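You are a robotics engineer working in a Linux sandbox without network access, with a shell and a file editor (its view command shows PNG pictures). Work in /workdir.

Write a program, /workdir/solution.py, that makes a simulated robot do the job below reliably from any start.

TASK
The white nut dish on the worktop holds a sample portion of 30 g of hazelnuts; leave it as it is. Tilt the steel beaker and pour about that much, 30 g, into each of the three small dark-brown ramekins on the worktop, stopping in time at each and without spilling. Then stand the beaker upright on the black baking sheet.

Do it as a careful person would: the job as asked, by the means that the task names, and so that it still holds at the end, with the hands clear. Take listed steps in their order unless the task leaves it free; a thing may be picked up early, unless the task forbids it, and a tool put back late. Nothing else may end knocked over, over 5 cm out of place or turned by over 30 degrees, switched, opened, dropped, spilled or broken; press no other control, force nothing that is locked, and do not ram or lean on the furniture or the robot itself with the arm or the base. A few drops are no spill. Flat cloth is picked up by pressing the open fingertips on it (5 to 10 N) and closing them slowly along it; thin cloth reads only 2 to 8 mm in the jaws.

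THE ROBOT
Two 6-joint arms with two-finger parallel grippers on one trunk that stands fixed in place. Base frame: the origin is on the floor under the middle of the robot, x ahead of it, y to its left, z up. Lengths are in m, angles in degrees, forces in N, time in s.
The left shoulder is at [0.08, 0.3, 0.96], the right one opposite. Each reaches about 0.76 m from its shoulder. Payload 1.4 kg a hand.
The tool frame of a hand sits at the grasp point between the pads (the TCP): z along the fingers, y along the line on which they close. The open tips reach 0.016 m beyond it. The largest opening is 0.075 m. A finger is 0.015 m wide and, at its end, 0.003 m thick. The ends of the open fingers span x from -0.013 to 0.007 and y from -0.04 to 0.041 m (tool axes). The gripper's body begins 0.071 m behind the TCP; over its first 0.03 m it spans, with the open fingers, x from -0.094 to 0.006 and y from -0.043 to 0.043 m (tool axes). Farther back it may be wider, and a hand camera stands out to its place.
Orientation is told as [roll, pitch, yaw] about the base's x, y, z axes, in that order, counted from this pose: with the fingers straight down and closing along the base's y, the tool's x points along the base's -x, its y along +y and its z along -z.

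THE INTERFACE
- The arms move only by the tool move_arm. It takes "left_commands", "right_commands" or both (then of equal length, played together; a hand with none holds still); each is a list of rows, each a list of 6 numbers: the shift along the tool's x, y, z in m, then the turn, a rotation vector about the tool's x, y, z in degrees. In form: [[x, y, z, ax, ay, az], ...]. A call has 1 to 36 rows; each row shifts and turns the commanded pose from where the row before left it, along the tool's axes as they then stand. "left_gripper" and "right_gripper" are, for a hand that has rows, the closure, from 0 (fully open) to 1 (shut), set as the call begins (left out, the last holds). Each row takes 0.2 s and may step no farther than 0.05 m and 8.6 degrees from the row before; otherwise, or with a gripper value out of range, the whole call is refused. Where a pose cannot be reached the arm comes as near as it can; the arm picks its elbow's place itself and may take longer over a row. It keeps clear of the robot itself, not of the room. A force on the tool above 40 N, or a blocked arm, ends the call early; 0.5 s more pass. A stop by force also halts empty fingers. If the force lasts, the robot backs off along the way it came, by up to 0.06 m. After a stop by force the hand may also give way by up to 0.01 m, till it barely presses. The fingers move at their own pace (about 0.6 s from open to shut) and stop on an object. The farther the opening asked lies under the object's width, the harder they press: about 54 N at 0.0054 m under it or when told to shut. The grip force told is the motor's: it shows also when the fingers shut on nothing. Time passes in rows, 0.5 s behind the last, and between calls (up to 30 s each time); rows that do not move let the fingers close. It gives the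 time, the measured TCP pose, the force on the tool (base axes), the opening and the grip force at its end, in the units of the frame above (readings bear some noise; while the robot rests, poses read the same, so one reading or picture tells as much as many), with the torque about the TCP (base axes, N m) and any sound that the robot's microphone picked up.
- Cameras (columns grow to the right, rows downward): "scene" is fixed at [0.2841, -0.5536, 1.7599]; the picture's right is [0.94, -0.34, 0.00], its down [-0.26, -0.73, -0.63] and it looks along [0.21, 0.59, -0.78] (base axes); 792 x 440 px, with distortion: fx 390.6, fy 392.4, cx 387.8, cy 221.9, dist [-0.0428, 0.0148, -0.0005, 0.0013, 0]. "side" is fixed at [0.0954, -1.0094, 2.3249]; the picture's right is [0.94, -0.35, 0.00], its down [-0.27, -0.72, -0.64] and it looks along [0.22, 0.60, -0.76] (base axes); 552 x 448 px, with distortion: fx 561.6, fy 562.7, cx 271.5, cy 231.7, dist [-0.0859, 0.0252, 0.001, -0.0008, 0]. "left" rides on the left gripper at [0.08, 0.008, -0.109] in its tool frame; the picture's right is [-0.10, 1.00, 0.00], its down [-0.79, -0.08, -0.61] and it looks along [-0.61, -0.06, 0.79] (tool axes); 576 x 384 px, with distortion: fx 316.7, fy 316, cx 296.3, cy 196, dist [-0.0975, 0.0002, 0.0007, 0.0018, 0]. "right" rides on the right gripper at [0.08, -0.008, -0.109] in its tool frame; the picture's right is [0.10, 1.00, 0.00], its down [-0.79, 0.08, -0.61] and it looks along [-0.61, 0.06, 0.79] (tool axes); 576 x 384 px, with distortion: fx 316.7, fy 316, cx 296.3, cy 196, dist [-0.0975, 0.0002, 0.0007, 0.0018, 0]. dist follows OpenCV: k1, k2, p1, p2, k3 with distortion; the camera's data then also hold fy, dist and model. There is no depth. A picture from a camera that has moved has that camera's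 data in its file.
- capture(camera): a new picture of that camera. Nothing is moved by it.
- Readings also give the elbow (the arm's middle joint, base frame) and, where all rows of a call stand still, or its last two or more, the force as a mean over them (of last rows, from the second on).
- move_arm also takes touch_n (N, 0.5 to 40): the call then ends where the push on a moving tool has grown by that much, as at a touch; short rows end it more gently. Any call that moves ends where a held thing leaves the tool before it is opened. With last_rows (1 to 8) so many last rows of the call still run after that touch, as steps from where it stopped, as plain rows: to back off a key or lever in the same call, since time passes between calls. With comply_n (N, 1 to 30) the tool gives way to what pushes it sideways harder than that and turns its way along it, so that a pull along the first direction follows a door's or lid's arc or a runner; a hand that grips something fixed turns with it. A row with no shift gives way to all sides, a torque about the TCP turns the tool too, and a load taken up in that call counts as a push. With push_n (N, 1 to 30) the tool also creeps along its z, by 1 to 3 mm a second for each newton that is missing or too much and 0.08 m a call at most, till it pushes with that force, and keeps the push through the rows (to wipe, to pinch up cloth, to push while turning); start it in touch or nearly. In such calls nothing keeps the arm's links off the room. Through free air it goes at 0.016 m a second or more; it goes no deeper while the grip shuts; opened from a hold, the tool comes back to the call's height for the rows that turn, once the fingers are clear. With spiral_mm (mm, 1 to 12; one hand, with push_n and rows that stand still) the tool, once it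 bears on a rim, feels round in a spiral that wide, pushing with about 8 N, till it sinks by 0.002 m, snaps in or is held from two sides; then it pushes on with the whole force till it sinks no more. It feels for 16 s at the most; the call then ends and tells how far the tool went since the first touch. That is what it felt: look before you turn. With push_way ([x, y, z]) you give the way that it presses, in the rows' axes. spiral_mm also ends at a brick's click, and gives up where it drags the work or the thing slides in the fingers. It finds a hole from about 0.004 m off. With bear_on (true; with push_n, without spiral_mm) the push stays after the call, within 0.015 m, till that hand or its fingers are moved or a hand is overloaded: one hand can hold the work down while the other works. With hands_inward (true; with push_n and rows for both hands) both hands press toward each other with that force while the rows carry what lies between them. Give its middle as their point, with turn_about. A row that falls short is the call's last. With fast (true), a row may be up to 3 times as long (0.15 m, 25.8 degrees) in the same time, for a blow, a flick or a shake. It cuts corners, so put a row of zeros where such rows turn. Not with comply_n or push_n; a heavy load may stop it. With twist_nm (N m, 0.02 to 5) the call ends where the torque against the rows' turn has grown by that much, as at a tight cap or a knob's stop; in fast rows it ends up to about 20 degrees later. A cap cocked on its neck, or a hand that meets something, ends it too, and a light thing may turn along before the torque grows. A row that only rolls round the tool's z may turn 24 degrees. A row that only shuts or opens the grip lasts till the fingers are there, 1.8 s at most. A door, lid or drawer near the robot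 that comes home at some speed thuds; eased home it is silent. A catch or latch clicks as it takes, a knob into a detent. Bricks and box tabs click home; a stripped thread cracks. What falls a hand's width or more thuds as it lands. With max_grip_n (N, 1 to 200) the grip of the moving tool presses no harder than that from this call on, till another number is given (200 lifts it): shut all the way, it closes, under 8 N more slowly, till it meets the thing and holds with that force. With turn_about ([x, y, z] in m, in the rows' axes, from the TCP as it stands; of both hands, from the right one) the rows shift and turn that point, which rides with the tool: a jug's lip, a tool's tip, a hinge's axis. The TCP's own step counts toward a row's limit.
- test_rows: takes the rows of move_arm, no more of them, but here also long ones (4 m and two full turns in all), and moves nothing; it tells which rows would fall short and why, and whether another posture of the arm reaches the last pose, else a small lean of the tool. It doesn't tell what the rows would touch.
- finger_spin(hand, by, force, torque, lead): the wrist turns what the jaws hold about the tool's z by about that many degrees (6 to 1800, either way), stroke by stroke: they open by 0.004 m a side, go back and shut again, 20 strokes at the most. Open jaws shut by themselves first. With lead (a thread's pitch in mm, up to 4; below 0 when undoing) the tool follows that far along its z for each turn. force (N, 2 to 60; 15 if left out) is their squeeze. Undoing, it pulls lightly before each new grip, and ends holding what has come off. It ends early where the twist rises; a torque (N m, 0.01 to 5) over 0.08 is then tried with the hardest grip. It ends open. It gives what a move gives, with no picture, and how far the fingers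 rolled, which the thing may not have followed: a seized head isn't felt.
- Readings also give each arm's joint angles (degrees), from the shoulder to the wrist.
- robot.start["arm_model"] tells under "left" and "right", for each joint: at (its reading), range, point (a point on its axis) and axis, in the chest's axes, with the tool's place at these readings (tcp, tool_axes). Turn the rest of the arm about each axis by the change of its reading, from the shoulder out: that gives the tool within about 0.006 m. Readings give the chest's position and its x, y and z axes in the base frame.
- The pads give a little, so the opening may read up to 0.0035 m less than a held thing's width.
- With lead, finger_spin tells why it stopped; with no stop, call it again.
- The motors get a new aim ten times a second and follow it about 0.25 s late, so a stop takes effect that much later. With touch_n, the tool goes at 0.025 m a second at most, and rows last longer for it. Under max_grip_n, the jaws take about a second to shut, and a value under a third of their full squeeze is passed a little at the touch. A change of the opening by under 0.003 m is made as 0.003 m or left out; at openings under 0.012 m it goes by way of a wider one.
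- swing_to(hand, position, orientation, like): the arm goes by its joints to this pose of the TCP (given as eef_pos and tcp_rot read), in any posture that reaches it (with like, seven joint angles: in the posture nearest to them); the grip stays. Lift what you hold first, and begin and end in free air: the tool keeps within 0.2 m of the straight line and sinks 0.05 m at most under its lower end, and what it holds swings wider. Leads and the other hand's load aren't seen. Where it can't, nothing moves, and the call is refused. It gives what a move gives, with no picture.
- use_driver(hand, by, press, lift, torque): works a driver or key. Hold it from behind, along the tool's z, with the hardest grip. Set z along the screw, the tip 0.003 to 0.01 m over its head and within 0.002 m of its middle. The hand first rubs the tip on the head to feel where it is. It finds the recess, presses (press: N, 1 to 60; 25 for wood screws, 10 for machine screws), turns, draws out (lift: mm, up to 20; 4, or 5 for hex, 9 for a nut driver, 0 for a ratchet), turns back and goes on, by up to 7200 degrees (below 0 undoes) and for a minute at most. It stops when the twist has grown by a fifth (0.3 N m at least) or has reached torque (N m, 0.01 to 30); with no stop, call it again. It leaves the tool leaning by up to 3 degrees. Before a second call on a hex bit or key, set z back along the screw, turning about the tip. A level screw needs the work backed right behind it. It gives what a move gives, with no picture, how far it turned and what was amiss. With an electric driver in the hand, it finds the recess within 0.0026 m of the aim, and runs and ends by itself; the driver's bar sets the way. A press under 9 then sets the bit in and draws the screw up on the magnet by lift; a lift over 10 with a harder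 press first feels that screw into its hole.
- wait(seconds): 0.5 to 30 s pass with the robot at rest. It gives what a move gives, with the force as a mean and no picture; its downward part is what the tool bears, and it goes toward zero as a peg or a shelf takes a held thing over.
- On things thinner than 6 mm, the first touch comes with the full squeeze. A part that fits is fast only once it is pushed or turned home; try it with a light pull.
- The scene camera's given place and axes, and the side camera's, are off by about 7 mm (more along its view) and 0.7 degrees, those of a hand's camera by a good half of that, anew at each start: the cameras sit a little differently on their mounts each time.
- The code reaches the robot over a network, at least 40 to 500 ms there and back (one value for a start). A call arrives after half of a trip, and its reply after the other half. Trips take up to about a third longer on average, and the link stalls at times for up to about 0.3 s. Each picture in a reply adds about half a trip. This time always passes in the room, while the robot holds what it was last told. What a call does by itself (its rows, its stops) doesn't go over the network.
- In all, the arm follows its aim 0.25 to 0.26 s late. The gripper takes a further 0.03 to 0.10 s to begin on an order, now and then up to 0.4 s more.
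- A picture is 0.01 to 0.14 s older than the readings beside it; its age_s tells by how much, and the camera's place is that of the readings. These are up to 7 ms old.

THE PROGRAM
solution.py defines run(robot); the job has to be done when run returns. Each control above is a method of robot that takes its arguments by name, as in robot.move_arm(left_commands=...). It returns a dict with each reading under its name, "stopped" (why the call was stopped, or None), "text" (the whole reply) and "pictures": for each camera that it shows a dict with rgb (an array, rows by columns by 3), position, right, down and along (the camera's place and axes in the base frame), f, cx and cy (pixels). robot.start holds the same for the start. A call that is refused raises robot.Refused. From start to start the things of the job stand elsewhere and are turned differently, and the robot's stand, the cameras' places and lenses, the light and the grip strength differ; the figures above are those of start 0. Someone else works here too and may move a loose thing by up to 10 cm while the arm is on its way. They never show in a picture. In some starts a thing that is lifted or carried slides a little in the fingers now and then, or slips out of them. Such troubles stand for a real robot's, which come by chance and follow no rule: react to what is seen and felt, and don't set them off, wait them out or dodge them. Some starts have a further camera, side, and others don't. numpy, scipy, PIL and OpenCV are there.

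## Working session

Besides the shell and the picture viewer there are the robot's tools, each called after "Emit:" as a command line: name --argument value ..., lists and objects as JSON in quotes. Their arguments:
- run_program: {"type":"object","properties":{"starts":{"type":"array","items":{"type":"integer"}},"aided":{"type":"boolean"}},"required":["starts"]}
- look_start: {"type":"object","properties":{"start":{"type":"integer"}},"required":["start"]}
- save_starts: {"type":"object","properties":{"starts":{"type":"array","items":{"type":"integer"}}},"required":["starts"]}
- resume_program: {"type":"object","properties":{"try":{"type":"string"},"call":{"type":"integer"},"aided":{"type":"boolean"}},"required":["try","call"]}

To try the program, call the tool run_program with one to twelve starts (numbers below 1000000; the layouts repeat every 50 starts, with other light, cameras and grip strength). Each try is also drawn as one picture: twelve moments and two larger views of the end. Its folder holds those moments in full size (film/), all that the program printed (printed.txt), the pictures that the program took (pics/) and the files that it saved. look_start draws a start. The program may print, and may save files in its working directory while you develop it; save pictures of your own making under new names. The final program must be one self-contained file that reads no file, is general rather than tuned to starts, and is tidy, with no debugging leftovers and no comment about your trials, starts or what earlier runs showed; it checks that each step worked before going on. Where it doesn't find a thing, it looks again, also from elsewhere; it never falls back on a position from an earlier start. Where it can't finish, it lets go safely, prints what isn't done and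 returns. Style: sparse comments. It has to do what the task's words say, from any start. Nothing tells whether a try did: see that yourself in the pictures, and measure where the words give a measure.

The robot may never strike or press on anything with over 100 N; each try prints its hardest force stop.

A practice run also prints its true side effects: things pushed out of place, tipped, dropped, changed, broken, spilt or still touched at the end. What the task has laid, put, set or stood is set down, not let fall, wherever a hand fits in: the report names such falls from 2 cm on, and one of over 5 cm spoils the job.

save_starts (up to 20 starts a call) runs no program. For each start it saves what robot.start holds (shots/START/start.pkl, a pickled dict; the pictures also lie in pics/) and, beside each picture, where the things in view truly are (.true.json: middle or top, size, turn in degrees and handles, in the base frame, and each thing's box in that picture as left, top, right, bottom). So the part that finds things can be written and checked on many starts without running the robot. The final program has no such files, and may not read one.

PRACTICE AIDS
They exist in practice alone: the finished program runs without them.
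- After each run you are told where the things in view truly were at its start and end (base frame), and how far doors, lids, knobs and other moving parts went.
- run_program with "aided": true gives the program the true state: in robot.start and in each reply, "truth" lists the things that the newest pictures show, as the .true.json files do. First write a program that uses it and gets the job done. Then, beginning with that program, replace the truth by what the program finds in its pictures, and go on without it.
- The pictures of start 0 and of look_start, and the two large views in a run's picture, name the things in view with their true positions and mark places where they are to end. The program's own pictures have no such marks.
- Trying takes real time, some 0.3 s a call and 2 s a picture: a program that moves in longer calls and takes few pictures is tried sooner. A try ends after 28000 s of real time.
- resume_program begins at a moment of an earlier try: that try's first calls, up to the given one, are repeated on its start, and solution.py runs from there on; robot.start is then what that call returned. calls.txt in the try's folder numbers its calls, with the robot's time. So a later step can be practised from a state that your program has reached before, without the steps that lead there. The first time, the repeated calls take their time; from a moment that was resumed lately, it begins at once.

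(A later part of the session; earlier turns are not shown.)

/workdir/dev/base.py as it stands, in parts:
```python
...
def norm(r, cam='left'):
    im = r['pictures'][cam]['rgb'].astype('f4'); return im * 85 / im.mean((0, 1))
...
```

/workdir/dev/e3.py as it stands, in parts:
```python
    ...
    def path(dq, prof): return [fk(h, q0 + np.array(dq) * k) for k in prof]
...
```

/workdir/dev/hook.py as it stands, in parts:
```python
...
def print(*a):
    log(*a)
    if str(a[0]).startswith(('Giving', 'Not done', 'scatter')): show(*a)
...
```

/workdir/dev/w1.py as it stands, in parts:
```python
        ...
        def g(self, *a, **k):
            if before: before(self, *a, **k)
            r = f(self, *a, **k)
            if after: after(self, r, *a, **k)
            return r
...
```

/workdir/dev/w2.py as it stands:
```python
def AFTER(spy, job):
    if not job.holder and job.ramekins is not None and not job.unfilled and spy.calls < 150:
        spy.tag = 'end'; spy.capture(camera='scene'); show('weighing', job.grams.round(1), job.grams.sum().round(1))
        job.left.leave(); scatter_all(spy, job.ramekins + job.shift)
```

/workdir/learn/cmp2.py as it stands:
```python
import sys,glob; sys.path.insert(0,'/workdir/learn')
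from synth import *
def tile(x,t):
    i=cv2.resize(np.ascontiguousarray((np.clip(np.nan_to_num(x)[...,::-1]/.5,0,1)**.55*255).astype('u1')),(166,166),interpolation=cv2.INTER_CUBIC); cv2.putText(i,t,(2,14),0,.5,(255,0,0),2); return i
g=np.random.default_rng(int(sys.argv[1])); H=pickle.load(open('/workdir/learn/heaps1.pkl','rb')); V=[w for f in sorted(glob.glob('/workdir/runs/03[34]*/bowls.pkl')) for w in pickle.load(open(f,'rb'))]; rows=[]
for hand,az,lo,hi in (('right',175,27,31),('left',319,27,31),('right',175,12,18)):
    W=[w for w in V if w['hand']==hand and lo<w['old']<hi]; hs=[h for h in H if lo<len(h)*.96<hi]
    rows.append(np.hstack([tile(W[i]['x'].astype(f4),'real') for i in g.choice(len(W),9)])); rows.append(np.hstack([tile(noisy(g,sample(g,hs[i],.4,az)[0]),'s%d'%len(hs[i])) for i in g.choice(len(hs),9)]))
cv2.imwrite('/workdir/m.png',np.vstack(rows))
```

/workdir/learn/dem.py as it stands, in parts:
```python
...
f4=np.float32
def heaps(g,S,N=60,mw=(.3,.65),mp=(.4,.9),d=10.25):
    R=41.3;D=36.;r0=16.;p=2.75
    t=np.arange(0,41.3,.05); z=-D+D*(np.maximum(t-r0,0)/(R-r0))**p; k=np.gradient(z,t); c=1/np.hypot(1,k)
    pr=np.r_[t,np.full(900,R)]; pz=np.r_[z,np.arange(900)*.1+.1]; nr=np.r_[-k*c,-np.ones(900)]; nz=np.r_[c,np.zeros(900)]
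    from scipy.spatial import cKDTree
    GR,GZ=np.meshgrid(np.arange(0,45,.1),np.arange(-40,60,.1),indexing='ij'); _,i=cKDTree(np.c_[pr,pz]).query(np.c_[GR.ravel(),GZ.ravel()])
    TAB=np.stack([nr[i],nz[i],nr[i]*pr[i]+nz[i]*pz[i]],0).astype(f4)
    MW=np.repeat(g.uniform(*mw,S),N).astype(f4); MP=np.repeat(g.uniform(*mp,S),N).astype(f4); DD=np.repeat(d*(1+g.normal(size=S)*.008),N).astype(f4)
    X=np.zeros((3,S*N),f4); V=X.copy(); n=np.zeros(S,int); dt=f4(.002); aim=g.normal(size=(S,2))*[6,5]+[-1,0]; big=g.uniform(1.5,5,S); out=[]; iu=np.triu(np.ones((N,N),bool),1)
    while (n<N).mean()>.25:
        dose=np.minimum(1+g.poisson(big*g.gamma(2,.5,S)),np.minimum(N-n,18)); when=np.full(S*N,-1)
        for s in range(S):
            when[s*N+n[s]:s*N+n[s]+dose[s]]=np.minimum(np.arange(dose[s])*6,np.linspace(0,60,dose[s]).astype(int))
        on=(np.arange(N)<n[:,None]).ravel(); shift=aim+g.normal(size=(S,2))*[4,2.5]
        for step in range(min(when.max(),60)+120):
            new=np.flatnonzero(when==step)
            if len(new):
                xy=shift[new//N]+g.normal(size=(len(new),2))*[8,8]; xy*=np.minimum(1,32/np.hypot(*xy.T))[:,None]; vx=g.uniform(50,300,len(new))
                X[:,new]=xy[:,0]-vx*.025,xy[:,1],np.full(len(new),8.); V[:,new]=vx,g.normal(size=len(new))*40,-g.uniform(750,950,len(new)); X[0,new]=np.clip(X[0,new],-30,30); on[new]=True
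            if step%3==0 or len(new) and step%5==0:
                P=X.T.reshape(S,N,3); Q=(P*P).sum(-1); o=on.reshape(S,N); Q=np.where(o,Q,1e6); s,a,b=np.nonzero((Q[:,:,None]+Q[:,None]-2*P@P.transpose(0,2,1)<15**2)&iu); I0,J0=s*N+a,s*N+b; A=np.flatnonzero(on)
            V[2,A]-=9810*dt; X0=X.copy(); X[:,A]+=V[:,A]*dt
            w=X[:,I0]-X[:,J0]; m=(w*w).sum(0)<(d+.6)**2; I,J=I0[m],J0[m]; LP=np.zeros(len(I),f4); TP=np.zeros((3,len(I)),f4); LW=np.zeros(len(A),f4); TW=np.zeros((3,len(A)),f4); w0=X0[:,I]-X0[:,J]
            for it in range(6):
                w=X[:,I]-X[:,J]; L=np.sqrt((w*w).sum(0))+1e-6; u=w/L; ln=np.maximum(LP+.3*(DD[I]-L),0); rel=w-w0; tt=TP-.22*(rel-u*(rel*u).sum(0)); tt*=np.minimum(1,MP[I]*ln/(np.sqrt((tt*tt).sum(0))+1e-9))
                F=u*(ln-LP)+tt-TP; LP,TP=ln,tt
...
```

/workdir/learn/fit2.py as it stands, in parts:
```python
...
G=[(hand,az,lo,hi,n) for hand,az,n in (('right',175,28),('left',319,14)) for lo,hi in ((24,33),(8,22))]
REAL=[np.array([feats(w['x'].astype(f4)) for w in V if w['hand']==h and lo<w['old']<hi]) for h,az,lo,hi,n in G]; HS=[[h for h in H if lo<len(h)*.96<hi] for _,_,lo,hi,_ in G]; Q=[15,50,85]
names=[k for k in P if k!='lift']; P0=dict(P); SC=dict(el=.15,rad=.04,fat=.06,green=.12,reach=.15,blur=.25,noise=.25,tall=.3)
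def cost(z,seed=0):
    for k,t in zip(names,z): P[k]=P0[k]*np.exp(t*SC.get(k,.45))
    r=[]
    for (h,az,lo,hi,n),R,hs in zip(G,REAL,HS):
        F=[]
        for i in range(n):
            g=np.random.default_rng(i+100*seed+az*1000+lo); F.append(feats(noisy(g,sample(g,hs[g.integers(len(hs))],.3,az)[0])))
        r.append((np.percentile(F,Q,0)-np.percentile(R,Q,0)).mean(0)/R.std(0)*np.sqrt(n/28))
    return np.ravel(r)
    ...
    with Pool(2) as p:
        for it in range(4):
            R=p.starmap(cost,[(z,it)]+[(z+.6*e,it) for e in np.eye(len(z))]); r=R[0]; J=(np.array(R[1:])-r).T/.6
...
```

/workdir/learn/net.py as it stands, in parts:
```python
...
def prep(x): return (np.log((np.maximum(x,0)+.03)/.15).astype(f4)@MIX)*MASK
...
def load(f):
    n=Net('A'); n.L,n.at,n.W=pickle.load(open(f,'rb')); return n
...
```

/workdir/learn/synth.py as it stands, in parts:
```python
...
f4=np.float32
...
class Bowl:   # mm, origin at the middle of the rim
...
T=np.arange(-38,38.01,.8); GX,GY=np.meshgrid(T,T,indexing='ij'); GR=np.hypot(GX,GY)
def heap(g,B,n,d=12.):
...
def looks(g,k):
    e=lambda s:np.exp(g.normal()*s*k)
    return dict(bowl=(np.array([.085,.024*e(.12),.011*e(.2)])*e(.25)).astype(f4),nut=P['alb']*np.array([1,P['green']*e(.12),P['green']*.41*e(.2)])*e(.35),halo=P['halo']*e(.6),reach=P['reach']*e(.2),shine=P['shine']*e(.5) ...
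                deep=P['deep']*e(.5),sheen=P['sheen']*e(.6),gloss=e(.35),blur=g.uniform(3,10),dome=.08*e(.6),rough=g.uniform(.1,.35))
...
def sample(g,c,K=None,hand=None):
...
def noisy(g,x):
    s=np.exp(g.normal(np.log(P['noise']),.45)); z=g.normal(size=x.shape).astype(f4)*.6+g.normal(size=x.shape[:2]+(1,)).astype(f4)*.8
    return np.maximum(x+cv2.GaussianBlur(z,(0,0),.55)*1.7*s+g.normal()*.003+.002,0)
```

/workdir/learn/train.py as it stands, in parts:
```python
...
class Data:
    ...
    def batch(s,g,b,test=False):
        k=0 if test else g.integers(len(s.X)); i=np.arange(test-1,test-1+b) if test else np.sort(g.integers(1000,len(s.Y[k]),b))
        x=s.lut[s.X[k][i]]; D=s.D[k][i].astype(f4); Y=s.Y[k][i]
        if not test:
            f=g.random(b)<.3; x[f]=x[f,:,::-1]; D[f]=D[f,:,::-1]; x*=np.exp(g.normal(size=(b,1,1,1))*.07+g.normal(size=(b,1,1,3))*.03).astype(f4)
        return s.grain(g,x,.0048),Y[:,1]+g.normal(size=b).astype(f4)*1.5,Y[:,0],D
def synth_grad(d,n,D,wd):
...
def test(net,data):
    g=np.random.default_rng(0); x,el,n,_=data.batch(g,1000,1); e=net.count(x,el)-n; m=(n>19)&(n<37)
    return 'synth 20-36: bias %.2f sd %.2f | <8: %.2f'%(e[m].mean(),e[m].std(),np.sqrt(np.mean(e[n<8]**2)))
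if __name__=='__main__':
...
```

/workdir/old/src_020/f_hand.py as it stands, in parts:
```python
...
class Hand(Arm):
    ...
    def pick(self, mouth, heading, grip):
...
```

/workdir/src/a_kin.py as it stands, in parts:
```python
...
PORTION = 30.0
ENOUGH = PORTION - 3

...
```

View /workdir/m.png

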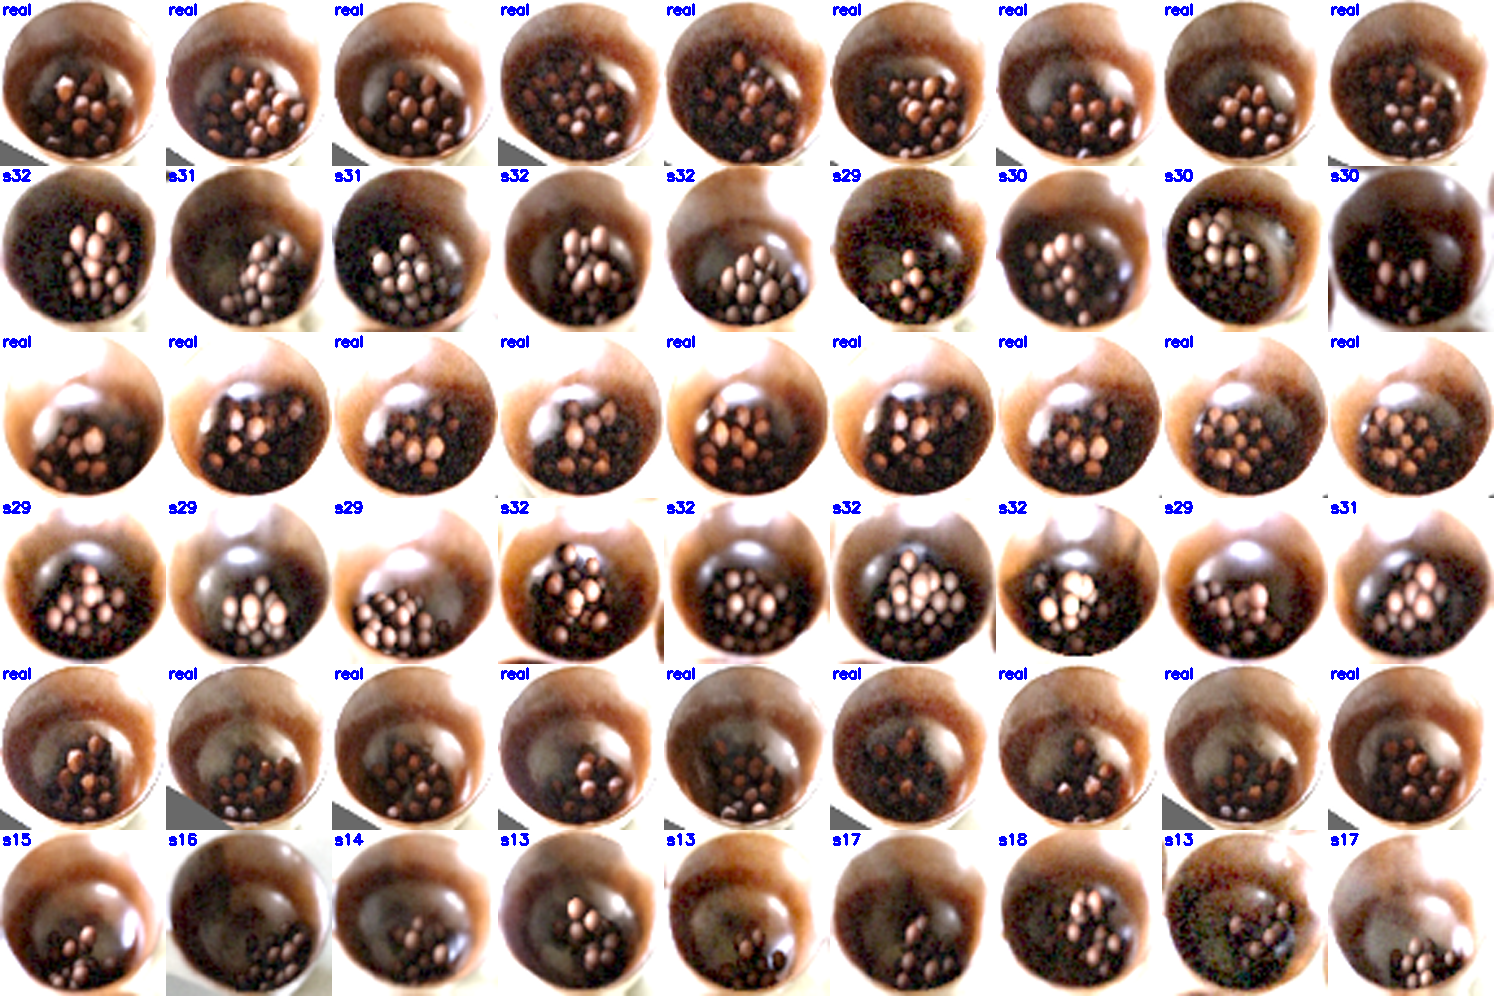

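```bash
cd /workdir/learn; cp P.json P_tight.json; cp P_old.json P.json; cat > hyp.py <<'E'
import sys,time,glob; sys.path.insert(0,'/workdir/learn')
from dem import *; import synth as Sy; from net import load,prep,u16,v16; import cv2
net=load('/workdir/learn/b.pkl'); u,v=np.meshgrid(*[(np.arange(64)+.5)/32-1]*2)
def stats(X,el):
    d=np.concatenate([net.fwd(prep(X[i:i+32]),el[i:i+32]) for i in range(0,len(X),32)]); n=d.sum((1,2)); d=np.maximum(d,0); d/=d.sum((1,2),keepdims=True); m=lambda a:(d*a).sum((1,2))
    cu,cv=m(u16),m(v16); su,sv=np.sqrt(m(u16**2)-cu**2),np.sqrt(m(v16**2)-cv**2); nn=[];cnt=[];top=[]
    for x in X:
        r=np.sqrt(np.maximum(x[...,0],0)+.01); b=cv2.GaussianBlur(r,(0,0),1.3)-cv2.GaussianBlur(r,(0,0),3); ok=(b==cv2.dilate(b,np.ones((5,5))))&(np.hypot(u/.7,(v-.3)/.6)<1)&(cv2.GaussianBlur(x[...,0]-1.25*x[...,2],(0,0),1.3)>0)
        p=np.argwhere(ok)[np.argsort(-b[ok])[:8]]; D=np.linalg.norm((p[:,None]-p)*[.72,1],axis=-1)+np.eye(len(p))*99; nn.append(np.median(D.min(1))*88/64); top.append([p[:5,1].std()*1.375,p[:5,0].std()*1.375,(p[:5,0].mean()-31.5)*1.375])
    return 'count %.1f sd %.1f | cu sd %.1f cv %.1f sd %.1f su %.1f sv %.1f | nn %.2f top5 su %.1f sv %.1f v %.1f'%(n.mean(),n.std(),44*cu.std(),44*cv.mean(),44*cv.std(),44*su.mean(),44*sv.mean(),np.mean(nn),*np.mean(top,0))
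def syn(a):
    d,mw,mp,sp=a; g=np.random.default_rng(0)
    if mw: H=[h for h in heaps(g,70,34,(mw,mw),(mp,mp),d,sp) if 26<=len(h)<=33][:130]
    else: H=[Sy.heap(g,Sy.Bowl(g),int(g.integers(26,34)),d) for _ in range(130)]
    o=[Sy.sample(g,h,.4,175) for h in H]
    return '%s n %.1f '%(a,np.mean([len(h) for h in H]))+stats(np.array([Sy.noisy(g,x[0]) for x in o]),np.array([x[1] for x in o],'f4'))
if __name__=='__main__':
    V=[w for f in sorted(glob.glob('/workdir/runs/03[34]*/bowls.pkl')) for w in {(x['k'],x['tag']):x for x in pickle.load(open(f,'rb'))}.values() if w['hand']=='right' and 25<w['old']<33]
    print('real',len(V),stats(np.array([w['x'] for w in V],'f4'),np.array([w['elev'] for w in V],'f4')))
    from multiprocessing import Pool
    with Pool(2) as p:
        for s in p.imap(syn,eval(sys.argv[1])): print(s,flush=True)
E
sed -i 's/mp=(.4,.9),d=10.25)/mp=(.4,.9),d=10.25,spread=8)/; s/g.normal(size=(len(new),2))\*\[8,8\]/g.normal(size=(len(new),2))*spread/' dem.py
time python hyp.py "[(12,0,0,0),(11,0,0,0),(10.3,.45,.6,8),(10.3,.45,.6,14),(10.3,.2,.3,14),(11,.45,.6,14),(11,.2,.3,14),(11,.45,.25,14),(11.7,.3,.4,12),(11.7,.1,.15,12)]"
```

```text
real 174 count 22.5 sd 1.7 | cu sd 2.3 cv 19.7 sd 3.1 su 11.7 sv 12.3 | nn 9.01 top5 su 8.9 sv 8.7 v 14.2
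(12, 0, 0, 0) n 29.4 count 29.5 sd 3.0 | cu sd 2.7 cv 18.6 sd 3.7 su 12.7 sv 13.1 | nn 9.58 top5 su 9.4 sv 10.0 v 12.6
(11, 0, 0, 0) n 29.4 count 25.6 sd 2.7 | cu sd 2.7 cv 19.9 sd 3.5 su 12.5 sv 12.5 | nn 8.94 top5 su 8.7 sv 9.4 v 14.4
(10.3, 0.45, 0.6, 8) n 29.3 count 23.9 sd 3.0 | cu sd 3.7 cv 19.5 sd 4.3 su 11.8 sv 12.2 | nn 8.53 top5 su 8.3 sv 9.2 v 13.4
(10.3, 0.45, 0.6, 14) n 29.3 count 23.7 sd 2.8 | cu sd 3.6 cv 20.6 sd 4.0 su 12.2 sv 12.1 | nn 8.67 top5 su 9.1 sv 9.2 v 15.0
(10.3, 0.2, 0.3, 14) n 29.3 count 22.4 sd 2.5 | cu sd 1.8 cv 21.4 sd 3.4 su 12.4 sv 11.8 | nn 8.53 top5 su 9.0 sv 8.6 v 16.3
(11, 0.45, 0.6, 14) n 29.3 count 25.9 sd 3.1 | cu sd 3.4 cv 19.8 sd 4.4 su 12.5 sv 12.5 | nn 9.25 top5 su 9.4 sv 10.3 v 14.0
(11, 0.2, 0.3, 14) n 29.3 count 24.6 sd 2.4 | cu sd 2.0 cv 20.7 sd 3.5 su 12.6 sv 12.3 | nn 8.73 top5 su 9.2 sv 9.1 v 15.3
(11, 0.45, 0.25, 14) n 29.3 count 25.1 sd 2.4 | cu sd 2.8 cv 20.6 sd 3.7 su 12.8 sv 12.4 | nn 9.05 top5 su 9.3 sv 9.1 v 15.7
(11.7, 0.3, 0.4, 12) n 29.3 count 27.7 sd 2.8 | cu sd 2.6 cv 19.7 sd 3.8 su 12.7 sv 12.6 | nn 9.41 top5 su 9.6 sv 9.9 v 13.6
(11.7, 0.1, 0.15, 12) n 29.3 count 26.6 sd 2.4 | cu sd 1.3 cv 20.3 sd 3.2 su 12.9 sv 12.5 | nn 9.08 top5 su 8.6 sv 9.1 v 15.1
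real	1m10.260s
user	2m13.763s
sys	0m0.678s
```

```bash
cd /workdir/learn; cp P_old.json P.json
sed -i 's/def heaps(g,S,N=60,mw=(.3,.65),mp=(.4,.9),d=10.25,spread=8)/def heaps(g,S,N=58,mw=(.2,.42),mp=(.25,.5),d=10.8,spread=9.5)/; s/aim=g.normal(size=(S,2))\*\[6,5\]+\[-1,0\]/aim=g.normal(size=(S,2))*[5,4.5]/; s/g.normal(size=S)\*.008/g.normal(size=S)*.01/' dem.py; grep -n "def heaps" dem.py
(python dem.py 1 1 & python dem.py 2 1; wait)
sed -i 's/lo<len(h)\*.96<hi/lo<len(h)*.99<hi/' fit2.py cmp2.py; sed -i 's/for it in range(4)/for it in range(3)/; s/,.3,az)\[0\])))/,.4,az)[0])))/; s/SC=dict(el=.15/SC=dict(spec=.25,sheen=.25,el=.15/' fit2.py
python fit2.py; python cmp2.py 0
```

```text
5:def heaps(g,S,N=58,mw=(.2,.42),mp=(.25,.5),d=10.8,spread=9.5):
1711
1714
[207, 272, 50, 69]
0 0.85
1 0.72
2 0.78
[[ 0.5  0.9  0.4  0.8  0.6 -0.1  0.3 -1.   0.6  0.5 -0.1  0.5  0.6  1.   0.2  0.3  0.6 -0.5  0.7 -0.5  0.7  0.6 -1.  -0.4 -0.4 -1.6]
 [ 0.6  1.5  0.8  0.3 -0.4 -1.  -0.2 -0.5 -0.3  0.1 -0.1 -0.1 -0.   0.4 -0.2 -0.5 -0.6 -0.4 -0.2  0.2  0.4 -0.3 -0.2 -0.2  0.1 -1.7]
 [ 0.5  0.5  0.5  0.8  0.2 -0.6  0.8  0.5  1.   1.2  1.2  1.2  0.9  0.9  0.7  0.3  0.3 -0.   0.1  0.1  0.3  0.7 -0.6 -0.1 -0.8 -1.2]
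 [ 0.3  0.3 -0.5 -1.2 -1.9 -2.2  0.3 -0.   0.4  0.4  0.5  0.6  0.2  0.5  0.3 -0.8 -1.1 -0.  -1.3  0.8  0.8 -1.   0.4  0.5 -0.9 -1.5]] 0.7328047223431278
{'el': 20.419, 'win': 5.302, 'alb': 0.171, 'green': 0.24, 'spec': 0.174, 'sheen': 0.034, 'deep': 0.064, 'limb': 0.22, 'halo': 0.178, 'reach': 9.142, 'rad': 4.752, 'fat': 1.051, 'ao2': 0.247, 'blur': 0.501, 'amb': 0.062, 'shine': 5.967, 'noise': 0.006, 'vary': 0.154, 'tall': 1.387, 'lift': 1.0}
```

View /workdir/m.png

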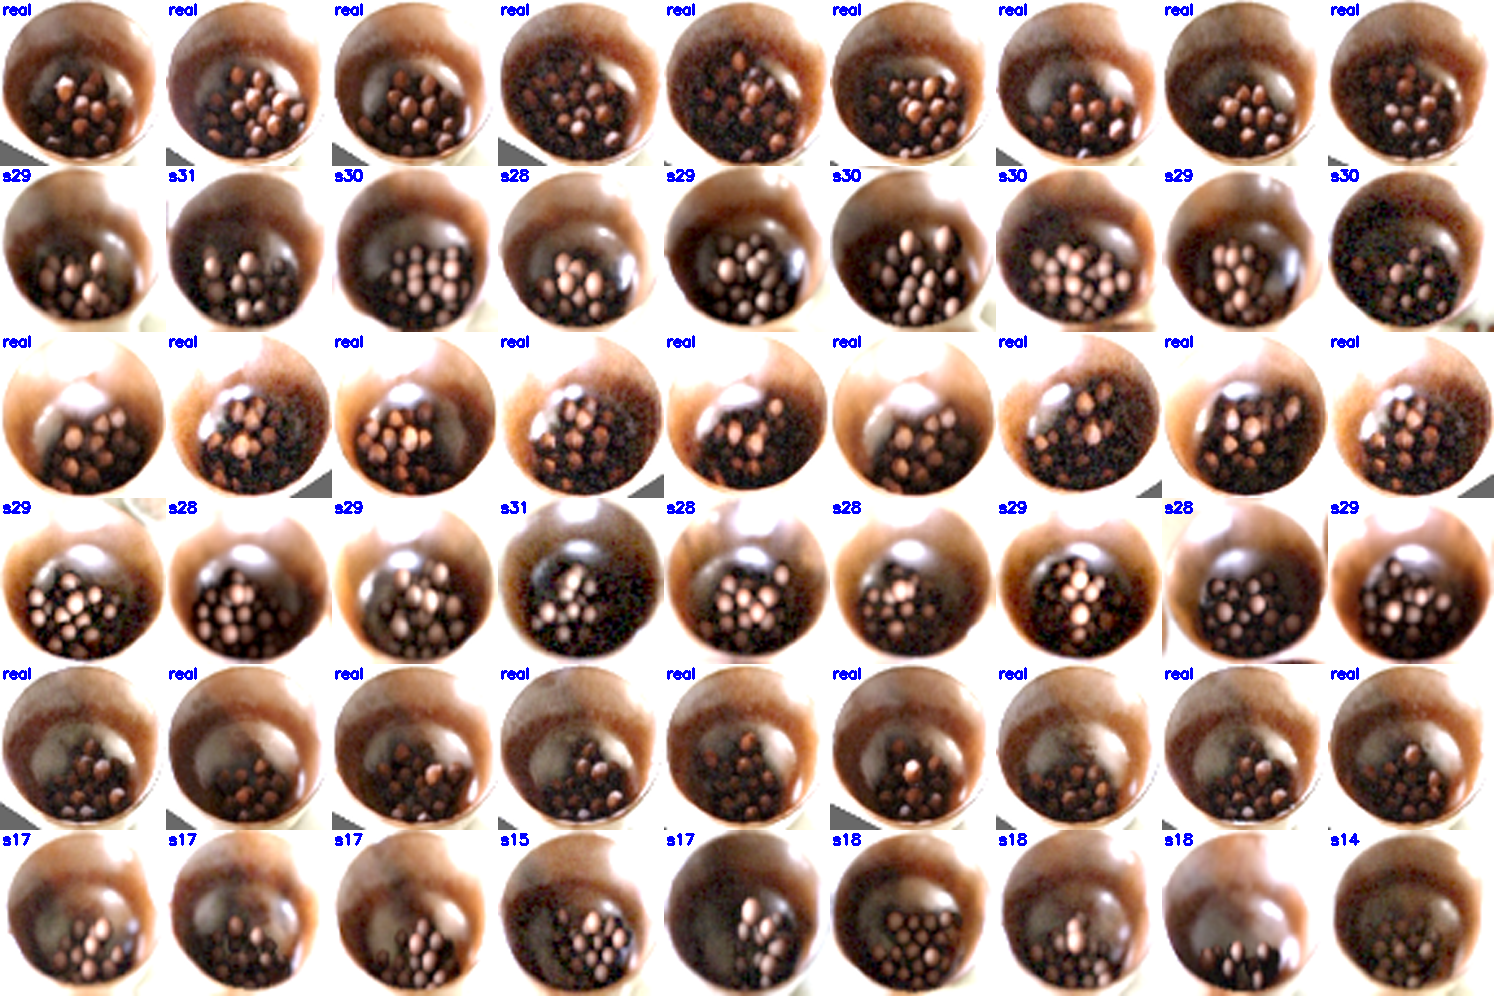

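```bash
cd /workdir/learn; python - <<'E'
import json
P=json.load(open('P.json')); P.update(spec=.085,sheen=.022,alb=.195,green=.255,halo=.32,reach=10.5,rad=4.6,shine=10,deep=.05,amb=.085,win=3.8,el=21,limb=.3,fat=1.12,blur=.43,vary=.18); json.dump(P,open('P.json','w'))
E
python cmp2.py 1 &
cd /workdir; sed -i 's/^ENOUGH = PORTION - 3$/ENOUGH = PORTION - 1/' src/a_kin.py; sed -i 's/spy.calls < 150/spy.calls < 235/' dev/w2.py; dev/mk.sh dev/hook.py dev/w1.py dev/w2.py dev/scatter.py; timeout 100 python -u dev/smoke.py 029_start33 40 | tail -5; wait
```

```text
built
smoke: enough
```

View /workdir/m.png

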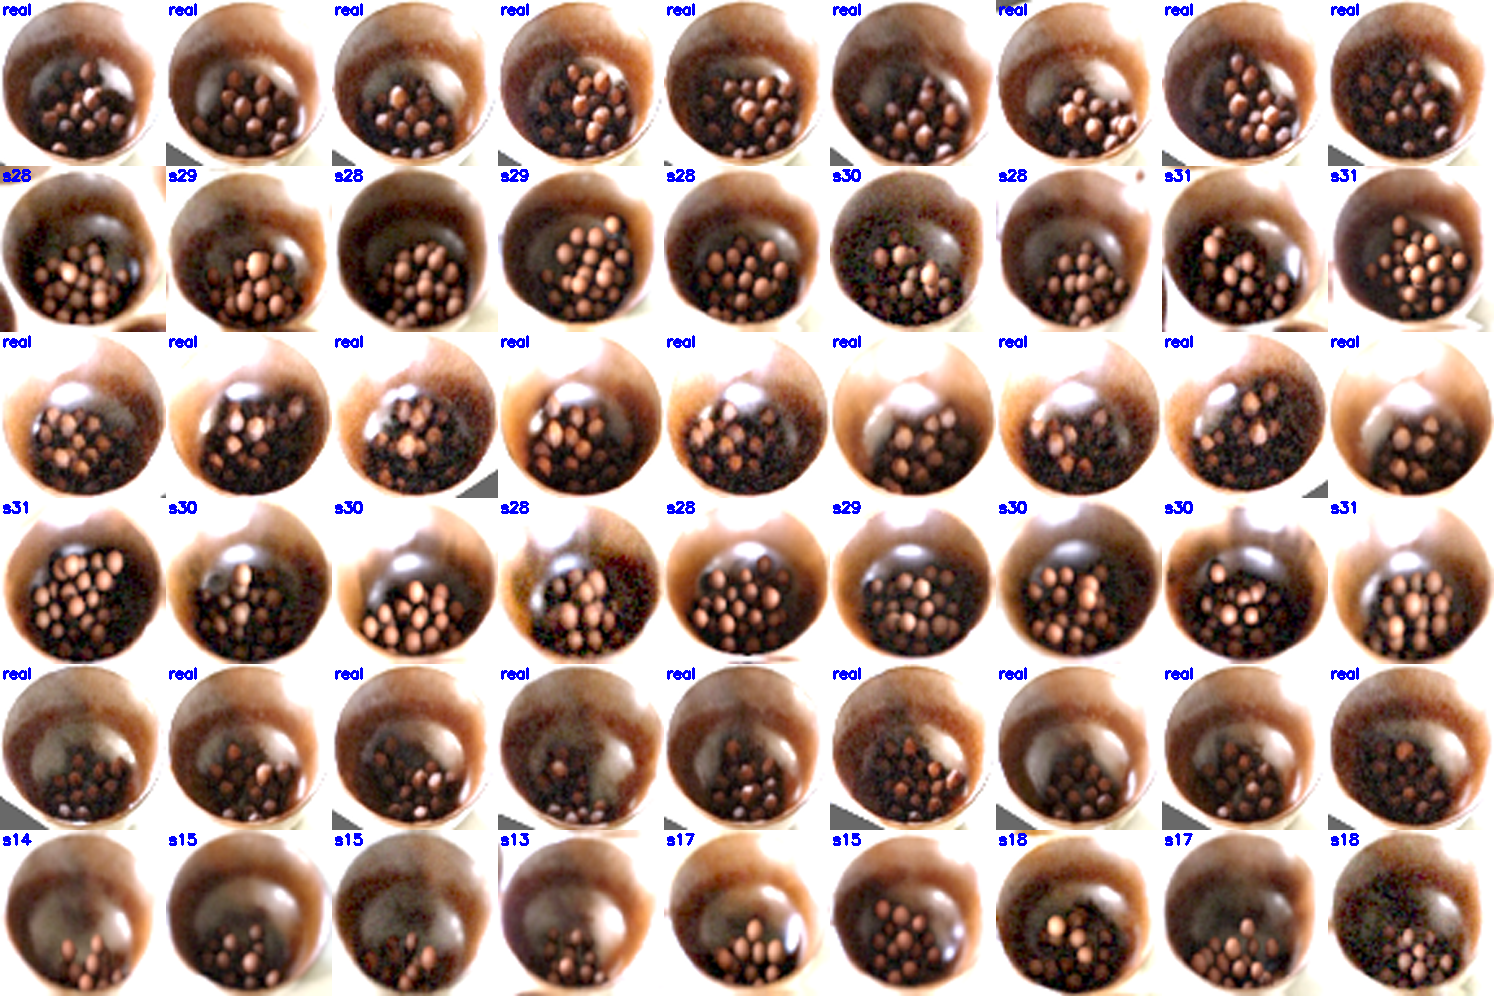

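```bash
cd /workdir/learn; python - <<'E'
import json
P=json.load(open('P.json')); P.update(deep=.06,alb=.175,halo=.3,reach=9.5,vary=.2,spec=.095,rad=4.65); json.dump(P,open('P.json','w'))
s=open('synth.py').read(); s=s.replace("mix=g.uniform(.3,.8)","mix=g.uniform(.45,.92)").replace("ao3=.5*e(.6)","ao3=.42*e(.8)").replace("halo=P['halo']*e(.6)","halo=P['halo']*e(.8)"); open('synth.py','w').write(s)
E
cat > gen.py <<'E'
import sys,glob; sys.path.insert(0,'/workdir/learn')
from synth import *
seed,N=int(sys.argv[1]),int(sys.argv[2]); g=np.random.default_rng(seed); H=[h for f in sorted(glob.glob('heaps*.pkl')) for h in pickle.load(open(f,'rb'))]
ns=np.array([len(h) for h in H]); p=np.interp(ns,(0,8,20,26,38,46,58),(.55,.5,.7,1.2,1.2,.6,.35))/np.bincount(ns)[ns]; pick=g.choice(len(H),N,p=p/p.sum())
X=np.lib.format.open_memmap(f'x{seed}.npy','w+','u1',(N,64,64,3)); D=np.zeros((N,16,16),'f2'); Y=np.zeros((N,2),'f4'); t=(np.arange(16)+.5)/8-1
for i in range(N):
    c=H[pick[i]]*f4([1,g.choice([1,-1]),1])
    if g.random()<.03: c=c[:0]
    im,elev,uv=sample(g,c); X[i]=np.rint(np.sqrt(np.clip(im/2.6,0,1))*255); Y[i]=len(c),elev
    if len(c):
        r=np.hypot(*uv.T); uv=uv*np.minimum(1,.88/np.maximum(r,1e-6))[:,None]
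        a,b=[np.exp(-.5*((t-uv[:,k,None])/.11)**2) for k in (0,1)]; D[i]=(b/b.sum(1,keepdims=True)).T@(a/a.sum(1,keepdims=True))
X.flush(); np.savez(f'y{seed}.npz',D=D,Y=Y)
E
python gen.py 9 60 && rm x9.npy y9.npz && sed -i 's/astype(f4)\*1.5,Y/astype(f4)*3,Y/; s/m=(n>19)&(n<37)/m=(n>24)\&(n<40)/; s/synth 20-36/synth 25-39/; s/f=g.random(b)<.3/f=g.random(b)<.12/' train.py
cat > pipe.sh <<'E'
cd /workdir/learn
(python dem.py 3 4 & python dem.py 4 4; wait)
(python gen.py 3 32000 & python gen.py 4 32000; wait)
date; python train.py b.pkl 50000 c.pkl 3,4; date
E
nohup nice -n 10 bash pipe.sh > c.log 2>&1 &
```

```text
(no output)
```

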